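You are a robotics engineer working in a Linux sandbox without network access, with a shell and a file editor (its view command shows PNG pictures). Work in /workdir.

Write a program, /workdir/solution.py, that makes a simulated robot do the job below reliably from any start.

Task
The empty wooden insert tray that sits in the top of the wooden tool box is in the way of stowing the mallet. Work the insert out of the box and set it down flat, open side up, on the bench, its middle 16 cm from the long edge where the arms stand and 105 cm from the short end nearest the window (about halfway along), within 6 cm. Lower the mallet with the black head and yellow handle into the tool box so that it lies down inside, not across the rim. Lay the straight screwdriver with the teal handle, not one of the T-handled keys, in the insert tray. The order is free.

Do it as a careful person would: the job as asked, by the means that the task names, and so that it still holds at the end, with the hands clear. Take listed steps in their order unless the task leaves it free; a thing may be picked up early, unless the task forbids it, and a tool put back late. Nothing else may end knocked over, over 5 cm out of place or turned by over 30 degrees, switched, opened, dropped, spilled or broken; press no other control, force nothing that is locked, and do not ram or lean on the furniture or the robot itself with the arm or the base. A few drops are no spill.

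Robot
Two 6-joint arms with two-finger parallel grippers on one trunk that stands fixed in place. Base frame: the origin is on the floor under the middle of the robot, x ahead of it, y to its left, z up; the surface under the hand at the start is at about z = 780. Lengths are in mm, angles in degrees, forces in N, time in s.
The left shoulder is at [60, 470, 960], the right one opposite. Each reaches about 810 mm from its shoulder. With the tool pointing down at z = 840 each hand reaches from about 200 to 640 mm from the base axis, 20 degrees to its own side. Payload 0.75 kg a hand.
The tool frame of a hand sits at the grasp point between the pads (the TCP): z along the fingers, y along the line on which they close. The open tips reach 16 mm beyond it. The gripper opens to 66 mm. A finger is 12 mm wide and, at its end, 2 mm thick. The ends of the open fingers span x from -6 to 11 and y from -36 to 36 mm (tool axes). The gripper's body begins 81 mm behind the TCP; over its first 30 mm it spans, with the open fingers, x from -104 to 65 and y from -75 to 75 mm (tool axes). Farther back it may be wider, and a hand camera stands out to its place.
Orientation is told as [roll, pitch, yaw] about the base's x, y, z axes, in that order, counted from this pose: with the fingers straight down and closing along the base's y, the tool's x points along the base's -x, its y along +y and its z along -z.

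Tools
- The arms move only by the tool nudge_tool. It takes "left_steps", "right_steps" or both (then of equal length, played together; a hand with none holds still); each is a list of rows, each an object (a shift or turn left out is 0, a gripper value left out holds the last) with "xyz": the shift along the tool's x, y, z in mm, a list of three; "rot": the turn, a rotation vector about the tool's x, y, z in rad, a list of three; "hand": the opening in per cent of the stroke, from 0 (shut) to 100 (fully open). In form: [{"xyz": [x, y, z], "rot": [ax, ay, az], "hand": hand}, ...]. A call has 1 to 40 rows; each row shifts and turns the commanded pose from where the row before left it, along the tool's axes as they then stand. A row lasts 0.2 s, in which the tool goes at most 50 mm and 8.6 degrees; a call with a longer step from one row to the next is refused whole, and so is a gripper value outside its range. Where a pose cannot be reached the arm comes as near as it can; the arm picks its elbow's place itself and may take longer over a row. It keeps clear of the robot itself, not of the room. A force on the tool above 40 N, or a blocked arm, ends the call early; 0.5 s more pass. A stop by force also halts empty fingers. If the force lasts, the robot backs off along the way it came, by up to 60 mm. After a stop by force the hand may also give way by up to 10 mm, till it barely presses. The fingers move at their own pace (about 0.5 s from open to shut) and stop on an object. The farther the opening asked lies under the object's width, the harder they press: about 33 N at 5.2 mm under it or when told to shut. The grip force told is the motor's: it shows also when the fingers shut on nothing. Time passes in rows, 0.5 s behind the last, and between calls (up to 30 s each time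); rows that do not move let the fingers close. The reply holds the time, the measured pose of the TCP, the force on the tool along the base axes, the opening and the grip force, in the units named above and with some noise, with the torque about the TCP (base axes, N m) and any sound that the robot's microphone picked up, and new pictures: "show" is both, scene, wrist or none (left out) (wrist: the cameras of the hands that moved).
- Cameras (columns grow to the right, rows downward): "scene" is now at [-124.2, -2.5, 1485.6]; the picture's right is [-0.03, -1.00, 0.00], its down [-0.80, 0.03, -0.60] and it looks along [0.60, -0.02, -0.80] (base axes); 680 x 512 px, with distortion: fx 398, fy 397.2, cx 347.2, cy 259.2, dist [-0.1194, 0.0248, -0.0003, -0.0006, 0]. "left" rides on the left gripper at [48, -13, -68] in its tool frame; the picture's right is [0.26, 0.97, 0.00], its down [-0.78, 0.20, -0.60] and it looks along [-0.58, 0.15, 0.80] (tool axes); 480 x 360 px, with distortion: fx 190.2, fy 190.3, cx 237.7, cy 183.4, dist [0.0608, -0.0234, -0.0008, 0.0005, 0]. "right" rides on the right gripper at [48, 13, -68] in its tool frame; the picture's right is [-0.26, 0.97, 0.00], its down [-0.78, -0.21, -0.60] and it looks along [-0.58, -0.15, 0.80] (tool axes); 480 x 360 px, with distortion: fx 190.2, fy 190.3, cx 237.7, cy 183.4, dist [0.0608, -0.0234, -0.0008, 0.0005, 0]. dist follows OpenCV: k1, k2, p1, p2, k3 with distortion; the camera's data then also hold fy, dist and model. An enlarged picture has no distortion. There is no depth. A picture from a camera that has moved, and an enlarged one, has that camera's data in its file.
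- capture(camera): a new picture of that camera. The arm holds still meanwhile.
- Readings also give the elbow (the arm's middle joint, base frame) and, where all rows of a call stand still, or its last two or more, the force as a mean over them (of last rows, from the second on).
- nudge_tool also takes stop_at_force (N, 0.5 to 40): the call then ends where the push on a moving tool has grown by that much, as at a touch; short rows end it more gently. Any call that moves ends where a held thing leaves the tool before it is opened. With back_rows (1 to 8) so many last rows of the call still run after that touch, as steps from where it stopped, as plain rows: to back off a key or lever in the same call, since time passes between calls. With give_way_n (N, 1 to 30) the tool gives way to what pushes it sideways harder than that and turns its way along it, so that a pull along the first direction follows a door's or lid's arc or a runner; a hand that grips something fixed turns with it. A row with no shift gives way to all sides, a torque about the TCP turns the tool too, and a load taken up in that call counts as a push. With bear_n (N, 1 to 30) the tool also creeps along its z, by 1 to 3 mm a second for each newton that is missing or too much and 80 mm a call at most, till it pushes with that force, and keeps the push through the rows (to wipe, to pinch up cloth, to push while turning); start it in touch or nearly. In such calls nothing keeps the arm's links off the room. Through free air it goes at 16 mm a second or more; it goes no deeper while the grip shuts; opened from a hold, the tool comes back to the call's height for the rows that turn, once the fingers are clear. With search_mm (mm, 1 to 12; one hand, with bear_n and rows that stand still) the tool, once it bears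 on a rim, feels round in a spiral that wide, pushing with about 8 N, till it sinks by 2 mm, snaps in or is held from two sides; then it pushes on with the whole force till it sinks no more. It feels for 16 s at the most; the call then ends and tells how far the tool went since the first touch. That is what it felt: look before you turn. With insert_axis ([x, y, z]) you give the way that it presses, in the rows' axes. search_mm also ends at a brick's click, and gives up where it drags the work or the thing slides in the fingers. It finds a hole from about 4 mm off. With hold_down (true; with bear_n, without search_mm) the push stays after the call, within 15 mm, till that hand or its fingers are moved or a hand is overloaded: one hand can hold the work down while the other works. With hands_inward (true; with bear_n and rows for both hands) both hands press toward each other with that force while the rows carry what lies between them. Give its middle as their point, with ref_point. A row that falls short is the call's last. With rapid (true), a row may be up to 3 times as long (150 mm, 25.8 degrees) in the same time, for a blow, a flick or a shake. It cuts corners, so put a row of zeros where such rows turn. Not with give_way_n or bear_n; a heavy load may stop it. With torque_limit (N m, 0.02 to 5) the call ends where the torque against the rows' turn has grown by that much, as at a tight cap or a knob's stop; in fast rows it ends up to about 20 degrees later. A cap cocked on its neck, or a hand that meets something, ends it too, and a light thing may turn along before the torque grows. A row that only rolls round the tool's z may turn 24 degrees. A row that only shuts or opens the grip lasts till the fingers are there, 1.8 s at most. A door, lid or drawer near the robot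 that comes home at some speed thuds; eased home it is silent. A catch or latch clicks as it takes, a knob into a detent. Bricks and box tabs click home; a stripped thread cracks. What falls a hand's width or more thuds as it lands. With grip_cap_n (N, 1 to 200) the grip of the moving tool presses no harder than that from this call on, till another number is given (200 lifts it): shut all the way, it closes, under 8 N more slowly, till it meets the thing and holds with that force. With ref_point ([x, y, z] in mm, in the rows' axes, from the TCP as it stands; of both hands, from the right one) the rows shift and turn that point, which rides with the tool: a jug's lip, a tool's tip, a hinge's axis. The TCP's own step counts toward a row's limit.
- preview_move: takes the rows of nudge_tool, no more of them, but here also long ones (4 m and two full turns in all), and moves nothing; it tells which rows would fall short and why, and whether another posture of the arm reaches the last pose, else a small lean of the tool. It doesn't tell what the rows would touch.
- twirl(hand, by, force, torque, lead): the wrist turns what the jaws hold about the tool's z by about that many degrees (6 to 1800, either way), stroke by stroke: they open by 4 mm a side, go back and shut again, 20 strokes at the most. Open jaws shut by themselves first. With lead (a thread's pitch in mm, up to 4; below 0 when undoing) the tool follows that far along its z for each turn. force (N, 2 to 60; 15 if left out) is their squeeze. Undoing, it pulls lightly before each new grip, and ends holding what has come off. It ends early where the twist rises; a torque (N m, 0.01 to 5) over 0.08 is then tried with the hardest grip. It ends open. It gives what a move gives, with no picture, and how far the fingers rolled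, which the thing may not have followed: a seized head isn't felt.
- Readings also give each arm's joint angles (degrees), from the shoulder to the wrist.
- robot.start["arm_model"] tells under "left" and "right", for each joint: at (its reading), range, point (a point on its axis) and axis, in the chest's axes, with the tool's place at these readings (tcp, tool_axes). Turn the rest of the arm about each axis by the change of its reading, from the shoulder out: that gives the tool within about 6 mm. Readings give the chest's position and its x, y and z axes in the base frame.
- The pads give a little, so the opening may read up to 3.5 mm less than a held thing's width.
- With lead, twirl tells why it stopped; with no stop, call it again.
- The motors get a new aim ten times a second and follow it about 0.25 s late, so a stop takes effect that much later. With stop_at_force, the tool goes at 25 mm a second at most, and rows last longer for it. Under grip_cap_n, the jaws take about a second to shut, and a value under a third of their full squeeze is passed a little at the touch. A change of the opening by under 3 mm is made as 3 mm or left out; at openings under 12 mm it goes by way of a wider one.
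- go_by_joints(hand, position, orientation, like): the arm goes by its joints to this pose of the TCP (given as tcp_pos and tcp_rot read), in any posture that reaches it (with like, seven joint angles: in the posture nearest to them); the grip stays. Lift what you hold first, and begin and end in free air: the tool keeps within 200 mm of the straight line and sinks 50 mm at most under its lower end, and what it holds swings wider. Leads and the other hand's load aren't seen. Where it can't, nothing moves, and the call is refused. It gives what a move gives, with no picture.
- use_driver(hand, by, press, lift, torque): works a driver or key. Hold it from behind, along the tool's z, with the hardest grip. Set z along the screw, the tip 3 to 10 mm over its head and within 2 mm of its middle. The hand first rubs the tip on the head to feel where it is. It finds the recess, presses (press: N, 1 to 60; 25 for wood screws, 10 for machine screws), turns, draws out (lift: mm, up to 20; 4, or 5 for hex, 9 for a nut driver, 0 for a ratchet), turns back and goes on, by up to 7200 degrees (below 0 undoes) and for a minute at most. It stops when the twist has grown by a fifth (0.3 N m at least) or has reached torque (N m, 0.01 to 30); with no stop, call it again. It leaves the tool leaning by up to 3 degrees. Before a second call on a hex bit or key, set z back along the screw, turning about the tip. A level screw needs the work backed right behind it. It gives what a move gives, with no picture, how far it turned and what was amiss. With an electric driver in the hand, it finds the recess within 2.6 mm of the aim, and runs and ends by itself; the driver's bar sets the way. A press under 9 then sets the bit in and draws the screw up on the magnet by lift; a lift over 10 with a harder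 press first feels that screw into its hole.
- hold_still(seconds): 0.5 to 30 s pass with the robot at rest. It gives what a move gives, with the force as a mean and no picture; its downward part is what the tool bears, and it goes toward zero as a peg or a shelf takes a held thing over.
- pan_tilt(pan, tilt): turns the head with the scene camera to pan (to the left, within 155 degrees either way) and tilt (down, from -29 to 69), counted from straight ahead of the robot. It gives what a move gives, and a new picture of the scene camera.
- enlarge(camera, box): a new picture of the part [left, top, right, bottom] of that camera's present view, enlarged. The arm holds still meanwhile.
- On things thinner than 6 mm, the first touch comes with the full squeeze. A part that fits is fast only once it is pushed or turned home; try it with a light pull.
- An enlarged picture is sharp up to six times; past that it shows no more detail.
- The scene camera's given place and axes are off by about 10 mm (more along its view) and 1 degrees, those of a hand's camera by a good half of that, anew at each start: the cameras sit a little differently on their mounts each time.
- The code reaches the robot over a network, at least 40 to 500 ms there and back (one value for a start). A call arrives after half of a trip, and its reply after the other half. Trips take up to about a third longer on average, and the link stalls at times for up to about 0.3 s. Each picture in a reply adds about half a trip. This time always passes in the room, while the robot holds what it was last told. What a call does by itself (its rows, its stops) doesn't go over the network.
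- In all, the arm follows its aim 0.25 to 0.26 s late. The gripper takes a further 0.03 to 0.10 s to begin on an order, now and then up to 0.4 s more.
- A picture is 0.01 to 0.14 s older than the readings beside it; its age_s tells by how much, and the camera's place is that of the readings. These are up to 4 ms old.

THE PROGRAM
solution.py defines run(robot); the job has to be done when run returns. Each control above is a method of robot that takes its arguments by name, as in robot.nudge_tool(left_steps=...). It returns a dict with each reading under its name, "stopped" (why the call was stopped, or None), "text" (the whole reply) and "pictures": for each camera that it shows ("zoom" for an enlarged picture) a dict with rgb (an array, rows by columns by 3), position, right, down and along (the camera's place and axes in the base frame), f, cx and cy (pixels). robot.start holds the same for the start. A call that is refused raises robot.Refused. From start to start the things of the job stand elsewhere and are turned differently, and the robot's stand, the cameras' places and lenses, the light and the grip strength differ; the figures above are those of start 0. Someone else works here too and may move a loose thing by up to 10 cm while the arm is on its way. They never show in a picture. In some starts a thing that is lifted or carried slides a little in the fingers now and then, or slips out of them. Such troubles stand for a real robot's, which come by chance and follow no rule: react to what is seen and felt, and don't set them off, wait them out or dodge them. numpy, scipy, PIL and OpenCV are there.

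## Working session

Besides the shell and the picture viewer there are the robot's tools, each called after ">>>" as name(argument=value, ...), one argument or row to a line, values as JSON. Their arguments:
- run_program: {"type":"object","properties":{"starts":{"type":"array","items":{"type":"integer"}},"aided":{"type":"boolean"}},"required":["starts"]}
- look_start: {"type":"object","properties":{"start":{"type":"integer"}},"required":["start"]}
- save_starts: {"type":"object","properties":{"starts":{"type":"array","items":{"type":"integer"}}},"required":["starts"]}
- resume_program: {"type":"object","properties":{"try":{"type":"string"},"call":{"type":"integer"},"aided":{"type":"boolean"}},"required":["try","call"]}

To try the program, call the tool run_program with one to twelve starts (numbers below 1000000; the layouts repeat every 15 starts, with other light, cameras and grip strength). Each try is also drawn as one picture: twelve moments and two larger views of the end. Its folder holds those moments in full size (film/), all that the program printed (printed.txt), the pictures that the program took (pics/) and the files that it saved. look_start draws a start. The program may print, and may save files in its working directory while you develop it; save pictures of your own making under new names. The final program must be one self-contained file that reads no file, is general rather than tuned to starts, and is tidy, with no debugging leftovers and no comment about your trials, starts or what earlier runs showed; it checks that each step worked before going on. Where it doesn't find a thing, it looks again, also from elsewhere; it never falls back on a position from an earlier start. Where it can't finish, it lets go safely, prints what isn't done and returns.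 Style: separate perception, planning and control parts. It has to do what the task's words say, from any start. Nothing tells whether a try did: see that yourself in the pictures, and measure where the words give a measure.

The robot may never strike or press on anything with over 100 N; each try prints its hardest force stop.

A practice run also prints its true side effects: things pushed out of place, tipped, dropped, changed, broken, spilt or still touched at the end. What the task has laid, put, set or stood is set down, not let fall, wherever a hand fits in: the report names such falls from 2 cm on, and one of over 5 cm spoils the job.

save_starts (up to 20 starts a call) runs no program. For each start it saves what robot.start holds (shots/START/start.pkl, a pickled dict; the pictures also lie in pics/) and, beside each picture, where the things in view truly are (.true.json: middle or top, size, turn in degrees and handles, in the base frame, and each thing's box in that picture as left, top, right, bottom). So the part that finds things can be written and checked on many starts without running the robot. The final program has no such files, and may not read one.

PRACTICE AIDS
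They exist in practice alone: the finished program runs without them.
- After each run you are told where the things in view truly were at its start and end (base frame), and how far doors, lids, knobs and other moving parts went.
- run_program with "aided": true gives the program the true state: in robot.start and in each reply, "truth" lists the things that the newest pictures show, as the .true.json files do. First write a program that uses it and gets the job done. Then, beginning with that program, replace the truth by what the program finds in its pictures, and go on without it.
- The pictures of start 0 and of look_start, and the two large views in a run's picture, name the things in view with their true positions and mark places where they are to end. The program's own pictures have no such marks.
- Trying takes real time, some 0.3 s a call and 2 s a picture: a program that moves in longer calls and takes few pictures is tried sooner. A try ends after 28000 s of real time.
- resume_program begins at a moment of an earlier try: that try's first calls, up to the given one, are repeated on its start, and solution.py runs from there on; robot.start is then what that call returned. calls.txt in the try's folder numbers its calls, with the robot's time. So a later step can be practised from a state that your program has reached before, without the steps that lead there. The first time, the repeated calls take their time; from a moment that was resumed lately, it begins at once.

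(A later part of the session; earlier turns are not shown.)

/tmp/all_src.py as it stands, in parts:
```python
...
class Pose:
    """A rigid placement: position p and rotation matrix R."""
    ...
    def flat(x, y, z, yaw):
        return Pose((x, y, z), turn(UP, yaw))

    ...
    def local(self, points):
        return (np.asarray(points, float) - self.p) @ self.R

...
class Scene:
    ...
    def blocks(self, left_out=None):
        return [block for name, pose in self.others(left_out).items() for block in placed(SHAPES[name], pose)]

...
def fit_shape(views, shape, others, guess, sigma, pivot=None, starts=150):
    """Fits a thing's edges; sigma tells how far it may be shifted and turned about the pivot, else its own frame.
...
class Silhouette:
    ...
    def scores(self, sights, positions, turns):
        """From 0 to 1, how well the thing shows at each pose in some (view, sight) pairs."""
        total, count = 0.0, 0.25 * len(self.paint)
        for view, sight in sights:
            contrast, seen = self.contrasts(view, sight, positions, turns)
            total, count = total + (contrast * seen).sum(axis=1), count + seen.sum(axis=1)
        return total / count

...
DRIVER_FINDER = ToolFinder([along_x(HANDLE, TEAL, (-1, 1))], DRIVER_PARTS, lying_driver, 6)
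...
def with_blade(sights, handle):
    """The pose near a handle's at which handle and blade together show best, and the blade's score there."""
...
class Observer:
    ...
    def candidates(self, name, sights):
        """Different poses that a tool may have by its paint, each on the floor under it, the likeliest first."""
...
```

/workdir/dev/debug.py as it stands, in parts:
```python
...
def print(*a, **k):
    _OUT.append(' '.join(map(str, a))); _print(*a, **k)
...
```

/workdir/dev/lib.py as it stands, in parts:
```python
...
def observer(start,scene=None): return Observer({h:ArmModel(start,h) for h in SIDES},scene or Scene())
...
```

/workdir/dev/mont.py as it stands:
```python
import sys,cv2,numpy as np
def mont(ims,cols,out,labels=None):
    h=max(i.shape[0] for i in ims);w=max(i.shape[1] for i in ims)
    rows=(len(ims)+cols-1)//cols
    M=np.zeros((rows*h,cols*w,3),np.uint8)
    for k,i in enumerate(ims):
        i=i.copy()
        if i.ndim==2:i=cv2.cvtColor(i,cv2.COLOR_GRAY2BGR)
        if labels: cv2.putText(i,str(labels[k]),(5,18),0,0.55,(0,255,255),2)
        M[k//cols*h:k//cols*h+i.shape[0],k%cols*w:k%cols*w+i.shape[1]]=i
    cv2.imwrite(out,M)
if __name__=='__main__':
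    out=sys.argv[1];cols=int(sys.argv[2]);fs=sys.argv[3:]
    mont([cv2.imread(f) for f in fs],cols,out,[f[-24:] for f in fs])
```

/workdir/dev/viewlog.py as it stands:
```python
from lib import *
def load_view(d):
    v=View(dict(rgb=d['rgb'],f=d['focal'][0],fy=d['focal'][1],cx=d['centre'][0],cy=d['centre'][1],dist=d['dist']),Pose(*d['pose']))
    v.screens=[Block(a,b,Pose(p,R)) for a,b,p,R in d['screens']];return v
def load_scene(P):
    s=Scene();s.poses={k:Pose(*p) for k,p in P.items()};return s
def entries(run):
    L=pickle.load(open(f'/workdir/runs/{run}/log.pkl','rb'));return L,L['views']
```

View /workdir/view/a.png

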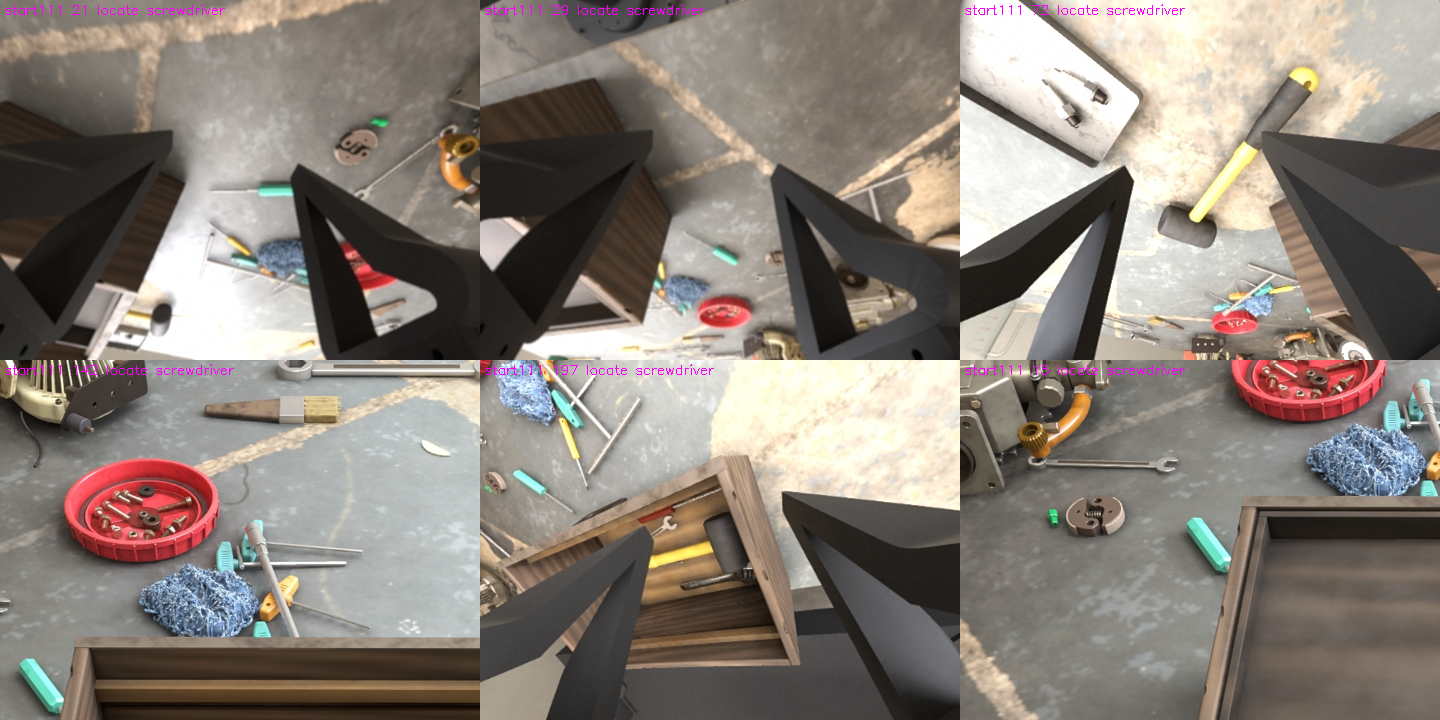

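```bash
cd /workdir && cat dev/data.py dev/lib.py | head -60; cat src/20_things.py | sed -n 1,105p
```

```text
from viewlog import *
def true_pose(name,T):
    t=T.get(name)
    if t is None: return None
    if name=='mallet': return Pose((t[0][0],t[0][1],t[0][2]),turn(UP,t[1])@turn([0,1,0],3))
    return Pose.flat(*t[0],t[1])
def cases(kind,name,runs='runs/0[1-9][0-9]_start*'):
    for run in sorted(glob.glob(runs)):
        try: L,V=entries(run[5:])
        except Exception: continue
        for e in V:
            if len(e)==7 and e[1]==kind and e[2]==name: yield run[5:],L,e
import glob,pickle,sys,json
sys.path.insert(0,'/workdir/dev')
from mont import mont
_src=''.join(open(f).read() for f in sorted(glob.glob('/workdir/src/*.py')))
open('/tmp/all_src.py','w').write(_src)
exec(compile(_src,'/tmp/all_src.py','exec'))
np.set_printoptions(precision=1,suppress=True,linewidth=200)
BOX_PIECES,TRAY_PIECES=BOX.pieces,TRAY.pieces
def bgr(a): return np.ascontiguousarray(a[...,::-1])
def draw(view,sets,scale=1,gain=1.0):
    im=cv2.resize(bgr(np.clip(view.rgb*gain,0,255).astype(np.uint8)),None,fx=scale,fy=scale,interpolation=cv2.INTER_CUBIC)
    for pts,col in sets:
        for u,v in (view.project(np.reshape(pts,(-1,3)))+0.5)*scale-0.5:
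            if abs(u)<5000 and abs(v)<5000: cv2.circle(im,(int(round(u)),int(round(v))),0 if scale<2 else 1,col,-1)
    return im
def truth_of(things,T=None):
    T={} if T is None else T
    for t in things:
        if 'centre' in t or t['name']=='stone workbench':T[t['name']]=t
    return T
def shot_truth(i):
    T={}
    for c in ['scene','left','right']: truth_of(json.load(open(f'/workdir/shots/{i}/pics/000_{c}.true.json'))['things'],T)
    return T
def true_scene(T):
    s=Scene();b=T['wooden tool box'];t=T['tool tray']
    s.poses['box']=Pose.flat(*b['centre'][:2],780,b['yaw']+90)@Pose((-7,0,0));s.poses['tray']=Pose.flat(*t['centre'][:2],t['centre'][2]-14,t['yaw']+90)
    if 'rubber mallet' in T:
        m=T['rubber mallet'];c=np.array(m['centre'])+direction(m['yaw'])*130.5;s.poses['mallet']=lying_mallet(c[0],c[1],m['yaw']+180,m['foot_top_z'][0])
    if 'teal screwdriver' in T:
        m=T['teal screwdriver'];c=np.array(m['centre'])-direction(m['yaw'])*42.5;s.poses['screwdriver']=lying_driver(c[0],c[1],m['yaw'],m['foot_top_z'][0])
    w=T['stone workbench']['top'];s.bench=Pose.flat(w[0]-610,w[1]-1060,780,0)
    return s
def desc(tool):
    z=tool.R[:,2];return f"{tool.p} xyaw {heading(tool.R[:,0]):.0f} tilt {np.degrees(np.arccos(-z[2])):.0f} to {heading(-z):.0f}"
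def observer(start,scene=None): return Observer({h:ArmModel(start,h) for h in SIDES},scene or Scene())
def raw_view(rep,start,c): return observer(start).view(rep,c)
def true_view(rep,start,c,s):
    v=raw_view(rep,start,c);org=read_pose(rep,c) if c!='scene' else v.pose;rel=org.inverse()@v.pose
    pieces=np.concatenate([s.poses['box'].apply(BOX_PIECES),s.poses['tray'].apply(TRAY_PIECES)])
    vis=visible_pieces(v,pieces,Pose(),placed(BOX_BLOCKS,s.poses['box'])+placed(TRAY_BLOCKS,s.poses['tray']))
    if len(vis)<15: return None
    x,sc,cov=fit_edges([(v,lambda x:(org@Pose.small(x)@rel).local(vis))],[8,8,8,3,3,3] if c!='scene' else [10,10,20,1,1,1],400)
    v.pose=org@Pose.small(x)@rel;v.x=x
    return v if sc>.55 else None
# ----------------------------------------------------------------------------
# What the things look like (mm, each in its own frame)
# ----------------------------------------------------------------------------

# Bench: origin at the corner of its top from which the task measures, x across it, y along it.
BENCH_Z = 780.0
BENCH_SIZE, BENCH_SLAB = (1200.0, 2100.0), 42.0
BENCH_BLOCKS = [Block((0, 0, -BENCH_SLAB), (*BENCH_SIZE, 0))]
BENCH_SIDES = [((x, 0, z), (x, BENCH_SIZE[1], z)) for x, z in ((0, 0), (0, -BENCH_SLAB), (BENCH_SIZE[0], 0))]
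BENCH_ENDS = [((0, y, 0), (BENCH_SIZE[0], y, 0)) for y in (0, BENCH_SIZE[1])]
GOAL_FROM_EDGE, GOAL_FROM_END, GOAL_TOLERANCE = 160.0, 1050.0, 60.0

BOX_HALF, BOX_HEIGHT, BOX_WALL, BOX_FLOOR = (125.0, 200.0), 178.0, 11.0, 10.0
BOX_INNER = (BOX_HALF[0] - BOX_WALL, BOX_HALF[1] - BOX_WALL)
LEDGE_TOP, LEDGE_SIZE = 148.0, 10.0
BOX_BLOCKS = open_case(*BOX_HALF, BOX_HEIGHT, BOX_WALL, BOX_FLOOR) + [
    Block((s * BOX_INNER[0], -BOX_INNER[1], LEDGE_TOP - LEDGE_SIZE), (s * (BOX_INNER[0] - LEDGE_SIZE), BOX_INNER[1], LEDGE_TOP))
    for s in (-1, 1)]
BOX_INSIDE_EDGES = outline(*BOX_INNER, BOX_FLOOR) + [
    ((s * x, -BOX_INNER[1], z), (s * x, BOX_INNER[1], z)) for s in (-1, 1)
    for x, z in ((BOX_INNER[0], LEDGE_TOP), (BOX_INNER[0] - LEDGE_SIZE, LEDGE_TOP - LEDGE_SIZE))]
BOX_EDGES = (outline(*BOX_HALF, BOX_HEIGHT) + outline(*BOX_INNER, BOX_HEIGHT) + outline(*BOX_HALF, 0.0)
             + uprights(*BOX_HALF, 0.0, BOX_HEIGHT) + BOX_INSIDE_EDGES)

TRAY_HALF, TRAY_HEIGHT, TRAY_WALL = (112.0, 98.0), 28.0, 6.0
TRAY_INNER = (TRAY_HALF[0] - TRAY_WALL, TRAY_HALF[1] - TRAY_WALL)
TRAY_BLOCKS = open_case(*TRAY_HALF, TRAY_HEIGHT, TRAY_WALL, TRAY_WALL)
TRAY_EDGES = (outline(*TRAY_HALF, TRAY_HEIGHT) + outline(*TRAY_INNER, TRAY_HEIGHT)
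              + outline(*TRAY_INNER, TRAY_WALL) + outline(*TRAY_HALF, 0.0))

# Mallet: origin in the middle of the head, x along the handle. Handle parts are (from, to, radius).
HEAD_RADIUS, HEAD_HALF = 29.0, 50.0
SHAFT, GRIP, CAP = (29.0, 184.0, 11.5), (184.0, 265.0, 15.5), (265.0, 290.0, 13.5)
MALLET_DROOP, SHAFT_OVAL = 3.0, 0.88
HEAD_PROFILE = [(-HEAD_HALF, 24), (-47, 27), (-31, 28.1), (-15, 28.8), (0, HEAD_RADIUS)]
MALLET_PARTS = [Turned(HEAD_PROFILE + [(-x, r) for x, r in HEAD_PROFILE[-2::-1]], Pose(R=turn(UP, 90)))] + [
    Turned(profile, oval=SHAFT_OVAL) for profile in (
        [(28, SHAFT[2]), (169, SHAFT[2])], [(169, 12.3), (SHAFT[1], 12.3)], [(GRIP[0], GRIP[2]), (GRIP[1], GRIP[2])],
        [(CAP[0], CAP[2]), (CAP[1] - 6, CAP[2]), (CAP[1], 8.5)])]
MALLET_BLOCKS = [Block((-HEAD_RADIUS, -HEAD_HALF, -12), (HEAD_RADIUS, HEAD_HALF, 12), Pose(R=turn([0, 1, 0], a)))
                 for a in (0, 45, 90, 135)] + [Block((a, -r, -r), (b, r, r)) for a, b, r in (SHAFT, GRIP, CAP)]

# Screwdriver: origin in the middle of the handle, x toward the tip.
HANDLE, BLADE = (-36.0, 36.0, 9.0), (36.0, 120.0, 2.1)
DRIVER_PARTS = [Turned([(HANDLE[0], 6.5), (-32, 8.8), (32, 8.8), (HANDLE[1], 6.5)]), Turned([(x, BLADE[2]) for x in BLADE[:2]])]
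DRIVER_BLOCKS = [Block((a, -r, -r), (b, r, r)) for a, b, r in (HANDLE, BLADE)]


def lying_mallet(x, y, yaw, floor=BENCH_Z):
    return Pose((x, y, floor + HEAD_RADIUS), turn(UP, yaw) @ turn([0, 1, 0], MALLET_DROOP))


def lying_driver(x, y, yaw, floor=BENCH_Z):
    return Pose.flat(x, y, floor + HANDLE[2], yaw)


SHAPES = {"box": BOX_BLOCKS, "tray": TRAY_BLOCKS, "mallet": MALLET_BLOCKS, "screwdriver": DRIVER_BLOCKS}
TOOL_ENDS = {"mallet": [(0, -HEAD_HALF, 0), (0, HEAD_HALF, 0), (-HEAD_RADIUS, 0, 0), (CAP[1], 0, 0)],
             "screwdriver": [(HANDLE[0], 0, 0), (BLADE[1], 0, 0)]}


class Scene:
    """Where the things are, as far as known."""

    def __init__(self):
        self.poses = {}
        self.bench = None

    def others(self, name):
        """The poses of all but that thing and what would be carried along with it."""
        along = {name, "screwdriver"} if name == "tray" and self.lies_in("screwdriver", "tray") else {name}
        return {other: pose for other, pose in self.poses.items() if other not in along}

    def blocks(self, left_out=None):
        return [block for name, pose in self.others(left_out).items() for block in placed(SHAPES[name], pose)]

    def holds(self, case, points, slack=0.0):
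        """Whether all the points lie over the inside of the box or the tray."""
        inner = np.array(BOX_INNER if case == "box" else TRAY_INNER)
        return case in self.poses and bool((np.abs(self.poses[case].local(points)[..., :2]) < inner + slack).all())

    def floor_under(self, point):
        """The height of the topmost floor at a place."""
        if self.holds("tray", point):
            return self.poses["tray"].p[2] + TRAY_WALL
        return BENCH_Z + BOX_FLOOR * self.holds("box", point)

    def lies_in(self, name, case):
        """Whether a tool lies wholly inside the box or the tray, below its rim."""
        if name not in self.poses or case not in self.poses:
            return False
        ends = self.poses[name].apply(TOOL_ENDS[name])
        heights = self.poses[case].local(ends)[:, 2]
        rim, slack = (BOX_HEIGHT - HEAD_RADIUS, 35.0) if case == "box" else (TRAY_HEIGHT, 4.0)
        return self.holds(case, ends, slack) and 0 < heights.min() and heights.max() < rim

    @property
    def tray_seated(self):
        return "tray" in self.poses and self.holds("box", self.poses["tray"].p)

    @property
    def tray_goal(self):
        return self.bench.apply((GOAL_FROM_EDGE, GOAL_FROM_END, 0.0))
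```

```bash
cd /workdir && cat src/30_camera.py
```

```text
# ----------------------------------------------------------------------------
# Perception: pictures and edge fitting
# ----------------------------------------------------------------------------

GOOD_FIT = 0.55
PIECE_SHARES = np.linspace(0.08, 0.92, 7)


def told_pose(picture):
    axes = np.column_stack([picture["right"], picture["down"], picture["along"]])
    return Pose(picture["position"], Rotation.from_matrix(axes).as_matrix())


class View:
    """A picture with its lens, the pose of its camera and the robot's parts that hide things in it."""

    def __init__(self, picture, pose, screens=()):
        self.rgb = np.ascontiguousarray(picture["rgb"])
        self.pose = pose
        self.focal = np.array([picture["f"], picture.get("fy", picture["f"])], float)
        self.centre = np.array([picture["cx"], picture["cy"]], float)
        self.dist = np.array(picture.get("dist", np.zeros(5)), float)
        self.size = np.array(self.rgb.shape[1::-1])
        self.screens = placed(screens, pose.inverse())
        self.shade = np.log(cv2.GaussianBlur(self.rgb.astype(np.float32), (0, 0), 0.7) + 12.0)

    @cached_property
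    def paints(self):
        """How yellow, how dark and how teal each pixel is, in steps that the eye would just call clear."""
        r, g, b = self.shade.transpose(2, 0, 1)
        yellow = np.maximum(g - b - 1.3 * np.abs(r - g), 0)
        teal = np.maximum(g - r - 1.5 * np.maximum(b - g, 0) - np.maximum(g - b - 0.1, 0), 0)
        return np.dstack([yellow / 0.1, -(r + g + b) / 0.9, teal / 0.1]).astype(np.float32)

    def pixels(self, q):
        """Pixels of points given in the camera's frame."""
        n = q[..., :2] / np.maximum(q[..., 2:], 1e-3)
        r2 = np.minimum((n ** 2).sum(-1, keepdims=True), 2.8)
        k1, k2, p1, p2, _ = self.dist
        x, y = np.clip(n[..., :1], -2, 2), np.clip(n[..., 1:], -2, 2)
        skew = np.concatenate([2 * p1 * x * y + p2 * (r2 + 2 * x * x), p1 * (r2 + 2 * y * y) + 2 * p2 * x * y], -1)
        return (n * (1 + k1 * r2 + k2 * r2 ** 2) + skew) * self.focal + self.centre

    def project(self, points):
        return self.pixels(self.pose.local(points))

    def rays(self, pixels):
        """Rays through the pixels, in the camera's frame and of depth one."""
        n = (pixels - self.centre) / self.focal
        ones = np.ones(n.shape[:-1] + (1,))
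        for _ in range(6):
            n = n + (pixels - self.pixels(np.concatenate([n, ones], -1))) / self.focal
        return np.concatenate([n, ones], -1)

    def on_level(self, pixels, z):
        """Where the rays through the pixels meet a level plane."""
        rays = self.rays(np.asarray(pixels, float)) @ self.pose.R.T
        return self.pose.p + rays * (z - self.pose.p[2]) / np.minimum(rays[..., 2:], -1e-3)

    def obstacles(self, blocks):
        return self.screens + placed(blocks, self.pose.inverse())

    def shows(self, points, blocks=(), border=3):
        """Whether points lie in the picture with neither the robot nor the blocks before them."""
        q = self.pose.local(points)
        uv = self.pixels(q)
        inside = (q[..., 2] > 10) & (uv >= border).all(-1) & (uv <= self.size - 1 - border).all(-1)
        return inside & (first_entry(self.obstacles(blocks), np.zeros(3), q) >= 1)

    def sight(self, blocks, step=3):
        """For each pixel, the depth at which the robot or one of the blocks begins; zero at the border."""
        grid = np.dstack(np.meshgrid(*(np.arange(0, n, step) + step // 2 for n in self.size))).astype(float)
        depth = np.minimum(first_entry(self.obstacles(blocks), np.zeros(3), self.rays(grid)), 1e4).astype(np.float32)
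        depth = cv2.resize(depth, None, fx=step, fy=step, interpolation=cv2.INTER_NEAREST)
        depth = cv2.erode(depth[:self.size[1], :self.size[0]], np.ones((3, 3), np.uint8))
        depth[[0, -1]], depth[:, [0, -1]] = 0, 0
        return depth

    def within(self, sight, q, uv):
        """Whether points, given in the camera's frame and as pixels, lie before what bounds the sight."""
        at = np.clip(uv + 0.5, 0, self.size - 1).astype(int)
        return (q[..., 2] > 10) & (q[..., 2] < sight[at[..., 1], at[..., 0]])

    def sample(self, image, uv):
        flat = np.clip(uv, -1e4, 1e4).reshape(-1, uv.shape[-2], 2).astype(np.float32)
        out = cv2.remap(image, flat[..., 0], flat[..., 1], cv2.INTER_LINEAR, borderMode=cv2.BORDER_REPLICATE)
        return out.reshape(uv.shape[:-1] + image.shape[2:])


def edge_pieces(edges, length):
    """Cuts edges into pieces, each given by seven points along it."""
    pieces = []
    for a, b in np.array(edges, float):
        count = max(1, round(np.linalg.norm(b - a) / length))
        shares = (np.arange(count)[:, None] + PIECE_SHARES) / count
        pieces.append(a + shares[..., None] * (b - a))
    return np.concatenate(pieces)


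def edge_candidates(view, uv, normals, reach, keep=7):
    """Offsets and strengths of the colour steps that run parallel to each projected piece."""
    offsets = np.arange(-reach, reach + 0.25, 0.5)
    strips = view.sample(view.shade, uv[:, :, None] + offsets[:, None] * normals[:, None, None])
    slopes = np.gradient(strips, 0.5, axis=2)
    profile = np.linalg.norm(np.median(slopes, axis=1), axis=-1) / np.sqrt(3)
    inner = profile[:, 1:-1]
    peaks = np.where((inner >= profile[:, :-2]) & (inner > profile[:, 2:]), inner, 0.0)
    best = np.argsort(-peaks, axis=1)[:, :keep]
    left, top, right = (np.take_along_axis(profile, best + i, 1) for i in range(3))
    place = offsets[best + 1] + 0.25 * (left - right) / np.minimum(left - 2 * top + right, -1e-9)
    height = np.take_along_axis(peaks, best, 1)
    return np.where(height > 0, place, 1e3), height ** 2 / (height ** 2 + 0.035 ** 2)


def piece_normals(uv):
    return unit(uv[:, -1] - uv[:, 0]) @ np.array([[0, 1.0], [-1, 0]])


def edge_support(view, pieces):
    """From 0 to 1, how clear an edge lies right on each piece."""
    uv = view.project(pieces)
    place, strength = edge_candidates(view, uv, piece_normals(uv), 4, 3)
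    return (strength * np.exp(-0.5 * (place / 1.2) ** 2)).max(axis=1)


def fit_edges(measures, sigma, starts=150):
    """Finds the parameters, zero beforehand give or take sigma, that lay model edges onto picture edges.

    measures holds (view, locate) pairs; locate(parameters) gives the visible pieces in the camera's frame.
    Returns the parameters, the share of the pieces that found an edge, and the parameters' covariance.
    """
    sigma = np.asarray(sigma, float)
    size = len(sigma)
    rng = np.random.default_rng(0)
    best = np.zeros(size)
    for widths, count in (((8, 6, 4, 3, 2.5, 2, 1.5, 1.5), starts), ((3, 2.5, 2, 1.5, 1.2, 1.2), starts // 4), ((1.2, 1.0, 1.0, 1.0), 1)):
        parts = []
        for view, locate in measures:
            uv = view.pixels(locate(best * sigma))
            normals = piece_normals(uv)
            moved = [view.pixels(locate((best + 0.02 * e) * sigma)[:, 3]) - uv[:, 3] for e in np.eye(size)]
            slope = np.einsum("kmi,mi->mk", np.array(moved), normals) / 0.02
            spread = np.median(np.linalg.norm(slope, axis=1))
            reach = int(np.clip(3 * spread + 5, 8, 70)) if count == starts else 10
            parts.append((slope, *edge_candidates(view, uv, normals, reach, 12)))
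        slope, place, strength = (np.concatenate(part) for part in zip(*parts))
        scatter = 1.0 if count == starts else min(1.0, 3.0 / np.median(np.linalg.norm(slope, axis=1)))
        steps = rng.normal(size=(count, size)) * scatter
        steps[0] = 0
        for width in widths:
            miss = place - (steps @ slope.T)[..., None]
            pull = strength * np.exp(-0.5 * (miss / width) ** 2)
            pick = pull.argmax(axis=2)[..., None]
            support = np.take_along_axis(pull, pick, 2)[..., 0]
            weight = support / max(width, 1.0) ** 2
            normal = np.einsum("nm,mi,mj->nij", weight, slope, slope, optimize=True) + np.eye(size)
            right = (weight * np.take_along_axis(miss, pick, 2)[..., 0]) @ slope - (best + steps)
            steps = steps + np.linalg.solve(normal, right[..., None])[..., 0]
        winner = np.argmax(support.sum(axis=1) - 0.25 * ((best + steps) ** 2).sum(axis=1))
        best = best + steps[winner]
    return best * sigma, float(support[winner].mean()), np.linalg.inv(normal[winner]) * np.outer(sigma, sigma)


def visible_pieces(view, pieces, pose, blocks):
    """The pieces of a thing's edges that show in a view; blocks are what may hide them."""
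    points = pose.apply(pieces)
    uv = view.project(points)
    seen = view.shows(points, [block.grown(-0.4) for block in blocks]).all(axis=1)
    return pieces[seen & (np.linalg.norm(uv[:, -1] - uv[:, 0], axis=1) > 4)]


class Joinery:
    """The edges of a thing that is made of blocks."""

    def __init__(self, edges, length, blocks):
        self.pieces, self.blocks = edge_pieces(edges, length), blocks

    def shown(self, view, pose, others):
        return visible_pieces(view, self.pieces, pose, others + placed(self.blocks, pose))


class Turnery:
    """The outline of a thing that is made of turned parts."""

    PIECE_PIXELS = 14

    def __init__(self, parts):
        self.parts = parts

    @staticmethod
    def outline(part, camera, step):
        """A part's outline as a camera sees it, in pieces that each span the angle step (rad)."""
        q = camera.local(part.mesh)
        q = q[(q[:, 2] > 15) & (np.abs(q[:, :2]).max(axis=1) < 2.5 * q[:, 2])]
        if len(q) < 3:
            return np.zeros((0, 7, 3))
        flat = np.c_[q[:, :2], np.ones(len(q))] / q[:, 2:]
        ring = cv2.convexHull(flat[:, :2].astype(np.float32), returnPoints=False)[:, 0]
        ring = flat[np.r_[ring, ring[0]]]
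        along = np.r_[0, np.cumsum(np.linalg.norm(np.diff(ring[:, :2], axis=0), axis=1))]
        count = max(6, int(along[-1] / step))
        at = (np.arange(count)[:, None] + PIECE_SHARES) * along[-1] / count
        u, v, w = (np.interp(at, along, column) for column in ring.T)
        return camera.apply(np.stack([u / w, v / w, 1 / w], axis=-1))

    def shown(self, view, pose, others):
        camera = pose.inverse() @ view.pose
        pieces = np.concatenate([self.outline(part, camera, self.PIECE_PIXELS / view.focal[0]) for part in self.parts])
        pieces = visible_pieces(view, pieces, pose, others)
        for part in self.parts:
            pieces = pieces[~part.hides(camera.p, pieces[:, ::3].reshape(-1, 3)).reshape(-1, 3).any(axis=1)]
        return pieces


def fit_shape(views, shape, others, guess, sigma, pivot=None, starts=150):
    """Fits a thing's edges; sigma tells how far it may be shifted and turned about the pivot, else its own frame.

    Returns the pose and the share of the edges that were found, which is None if too little is in sight.
    """
    sigma = np.array(sigma, float)
    free = np.eye(6)[sigma > 0]
    pivot, score = pivot or guess, None
    offset = pivot.inverse() @ guess
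    for scale in (1.0, 0.35, 0.15):
        shown = [(view, offset.apply(shape.shown(view, pivot @ offset, others))) for view in views]
        if sum(len(seen) for _, seen in shown) < 10:
            return pivot @ offset, None
        measures = [(view, lambda x, frame=view.pose.inverse() @ pivot, p=seen: (frame @ Pose.small(x @ free)).apply(p))
                    for view, seen in shown if len(seen)]
        x, score, _ = fit_edges(measures, sigma[sigma > 0] * scale, starts)
        pivot = pivot @ Pose.small(x @ free)
    return pivot @ offset, score


def best_fit(fits, least=GOOD_FIT):
    """The pose of the best of some fits, if it is good."""
    pose, score = max(fits, key=lambda fit: fit[1] or 0.0, default=(None, None))
    return pose if score and score > least else None
```

```bash
cd /workdir && ls runs/021_start111 && cat > dev/t50.py <<'E'
from data import *
run=sys.argv[1]
L,V=entries(run)
for n in map(int,sys.argv[2:]):
    e=[e for e in V if e[0]==n and e[2]=='screwdriver'][-1]
    views=[load_view(v) for v in e[3]];sc=load_scene(e[4]);ob=observer(L['start'],sc)
    sights,others=ob.sights('screwdriver',views),sc.blocks('screwdriver')
    print('call',n)
    for handle in ob.candidates('screwdriver',sights):
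        for way in (0,180):
            pose,blade=with_blade(sights,handle@Pose.flat(0,0,0,way))
            view,sight=sights[0]
            p2,edges=fit_shape([view],DRIVER_FINDER.shape,others,pose,(5,3,0,0,0,2.5),pose@Pose((30,0,0)),200)
            paint=DRIVER_FINDER.whole.scores(sights,p2.p[None],p2.R[None])[0]
            print(f'  {pose.p} {pose.yaw:.0f} blade {blade:.2f} edges {edges or 0:.2f} paint {paint:.2f} px/mm {view.focal[0]/view.pose.local(pose.p)[2]:.2f}')
E
cd dev && python t50.py 021_start111 21 29 72 142 197 15 2>&1 | head -70 || true
```

```text
calls.txt
dbg.txt
film
film.png
log.pkl
pics
printed.txt
solution.py
call 21
  [654.7 253.8 789. ] 34 blade -1.00 edges 0.00 paint 0.60 px/mm 0.59
  [657.  250.5 789. ] -147 blade 0.51 edges 0.00 paint 0.59 px/mm 0.58
  [711.8  49.4 789. ] 4 blade 0.00 edges 0.52 paint 0.53 px/mm 0.43
  [711.8  49.4 789. ] -176 blade 0.00 edges 0.32 paint 0.52 px/mm 0.43
  [683.6 256.5 789. ] -3 blade -1.00 edges 0.00 paint 0.45 px/mm 0.58
  [683.6 256.5 789. ] 177 blade 0.00 edges 0.00 paint 0.45 px/mm 0.58
  [879.6  64.5 789. ] 154 blade 0.00 edges 0.00 paint 0.43 px/mm 0.39
  [879.6  64.5 789. ] -26 blade -1.00 edges 0.00 paint 0.43 px/mm 0.39
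  [858.8  81.4 789. ] 129 blade -1.00 edges 0.00 paint 0.37 px/mm 0.41
  [858.8  81.4 789. ] -51 blade 0.00 edges 0.00 paint 0.37 px/mm 0.41
call 29
  [650.7 257.8 789. ] -148 blade 0.26 edges 0.43 paint 0.61 px/mm 0.43
  [652.5 254.2 789. ] 29 blade 0.00 edges 0.39 paint 0.61 px/mm 0.43
  [699.7  48.3 789. ] 28 blade 0.34 edges 0.00 paint 0.33 px/mm 0.38
  [699.5  49.3 789. ] -169 blade -1.00 edges 0.00 paint 0.44 px/mm 0.38
  [888.9  66.  789. ] 165 blade 0.00 edges 0.52 paint 0.37 px/mm 0.32
  [888.9  66.  789. ] -15 blade 0.00 edges 0.00 paint 0.40 px/mm 0.32
call 72
  [684.3   3.7 789. ] 19 blade 0.50 edges 0.68 paint 0.53 px/mm 0.36
  [682.6   9.4 789. ] -161 blade 0.05 edges 0.57 paint 0.52 px/mm 0.36
  [827.7  -0.8 789. ] 4 blade 0.00 edges 0.54 paint 0.43 px/mm 0.33
  [827.7  -0.8 789. ] 178 blade 0.71 edges 0.69 paint 0.44 px/mm 0.33
  [810.7  47.  789. ] 31 blade 0.67 edges 0.00 paint 0.19 px/mm 0.32
  [808.2  51.3 789. ] -154 blade 0.54 edges 0.67 paint 0.18 px/mm 0.32
call 142
  [639.5 245.8 789. ] -146 blade -1.00 edges 0.91 paint 0.63 px/mm 1.56
  [639.5 245.8 789. ] 34 blade 0.00 edges 0.61 paint 0.63 px/mm 1.56
  [689.4  50.  789. ] -177 blade -1.00 edges 0.00 paint 0.45 px/mm 1.51
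  [689.5  47.  789. ] 18 blade 0.51 edges 0.66 paint 0.26 px/mm 1.51
  [821.2  88.7 789. ] 7 blade 0.00 edges 0.46 paint 0.26 px/mm 1.41
  [821.1  89.7 789. ] -173 blade 0.75 edges 0.65 paint 0.29 px/mm 1.41
  [856.3  66.  789. ] 169 blade 0.54 edges 0.60 paint 0.20 px/mm 1.38
  [859.1  73.5 789. ] -35 blade 0.00 edges 0.21 paint 0.25 px/mm 1.38
call 197
  [651.8 253.  789. ] 35 blade 0.00 edges 0.57 paint 0.64 px/mm 0.42
  [651.8 253.  789. ] -147 blade 0.72 edges 0.91 paint 0.64 px/mm 0.42
  [709.4  52.  789. ] 15 blade 0.00 edges 0.00 paint 0.58 px/mm 0.53
  [709.4  52.  789. ] -165 blade 0.00 edges 0.42 paint 0.57 px/mm 0.53
  [703.9 442.1 789. ] 75 blade -1.00 edges 0.00 paint 0.27 px/mm 0.37
  [703.9 442.1 789. ] -105 blade 0.00 edges 0.00 paint 0.27 px/mm 0.37
call 15
  [639.3 245.8 789. ] 34 blade 0.00 edges 0.50 paint 0.63 px/mm 1.56
  [639.3 245.8 789. ] -146 blade -1.00 edges 0.91 paint 0.63 px/mm 1.56
  [843.6  69.  789. ] 120 blade 0.45 edges 0.56 paint 0.35 px/mm 1.39
  [842.7  68.6 789. ] -64 blade -1.00 edges 0.55 paint 0.36 px/mm 1.39
  [688.3  58.4 789. ] 168 blade -1.00 edges 0.00 paint 0.39 px/mm 1.51
  [688.3  58.4 789. ] -12 blade -1.00 edges 0.00 paint 0.39 px/mm 1.51
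  [821.   88.2 789. ] -175 blade 0.54 edges 0.70 paint 0.28 px/mm 1.40
  [820.9  89.2 789. ] 5 blade 0.00 edges 0.51 paint 0.28 px/mm 1.40
  [876.5  59.9 789. ] -14 blade -1.00 edges 0.48 paint 0.21 px/mm 1.36
  [877.2  62.8 789. ] 169 blade 0.35 edges 0.50 paint 0.15 px/mm 1.36
```

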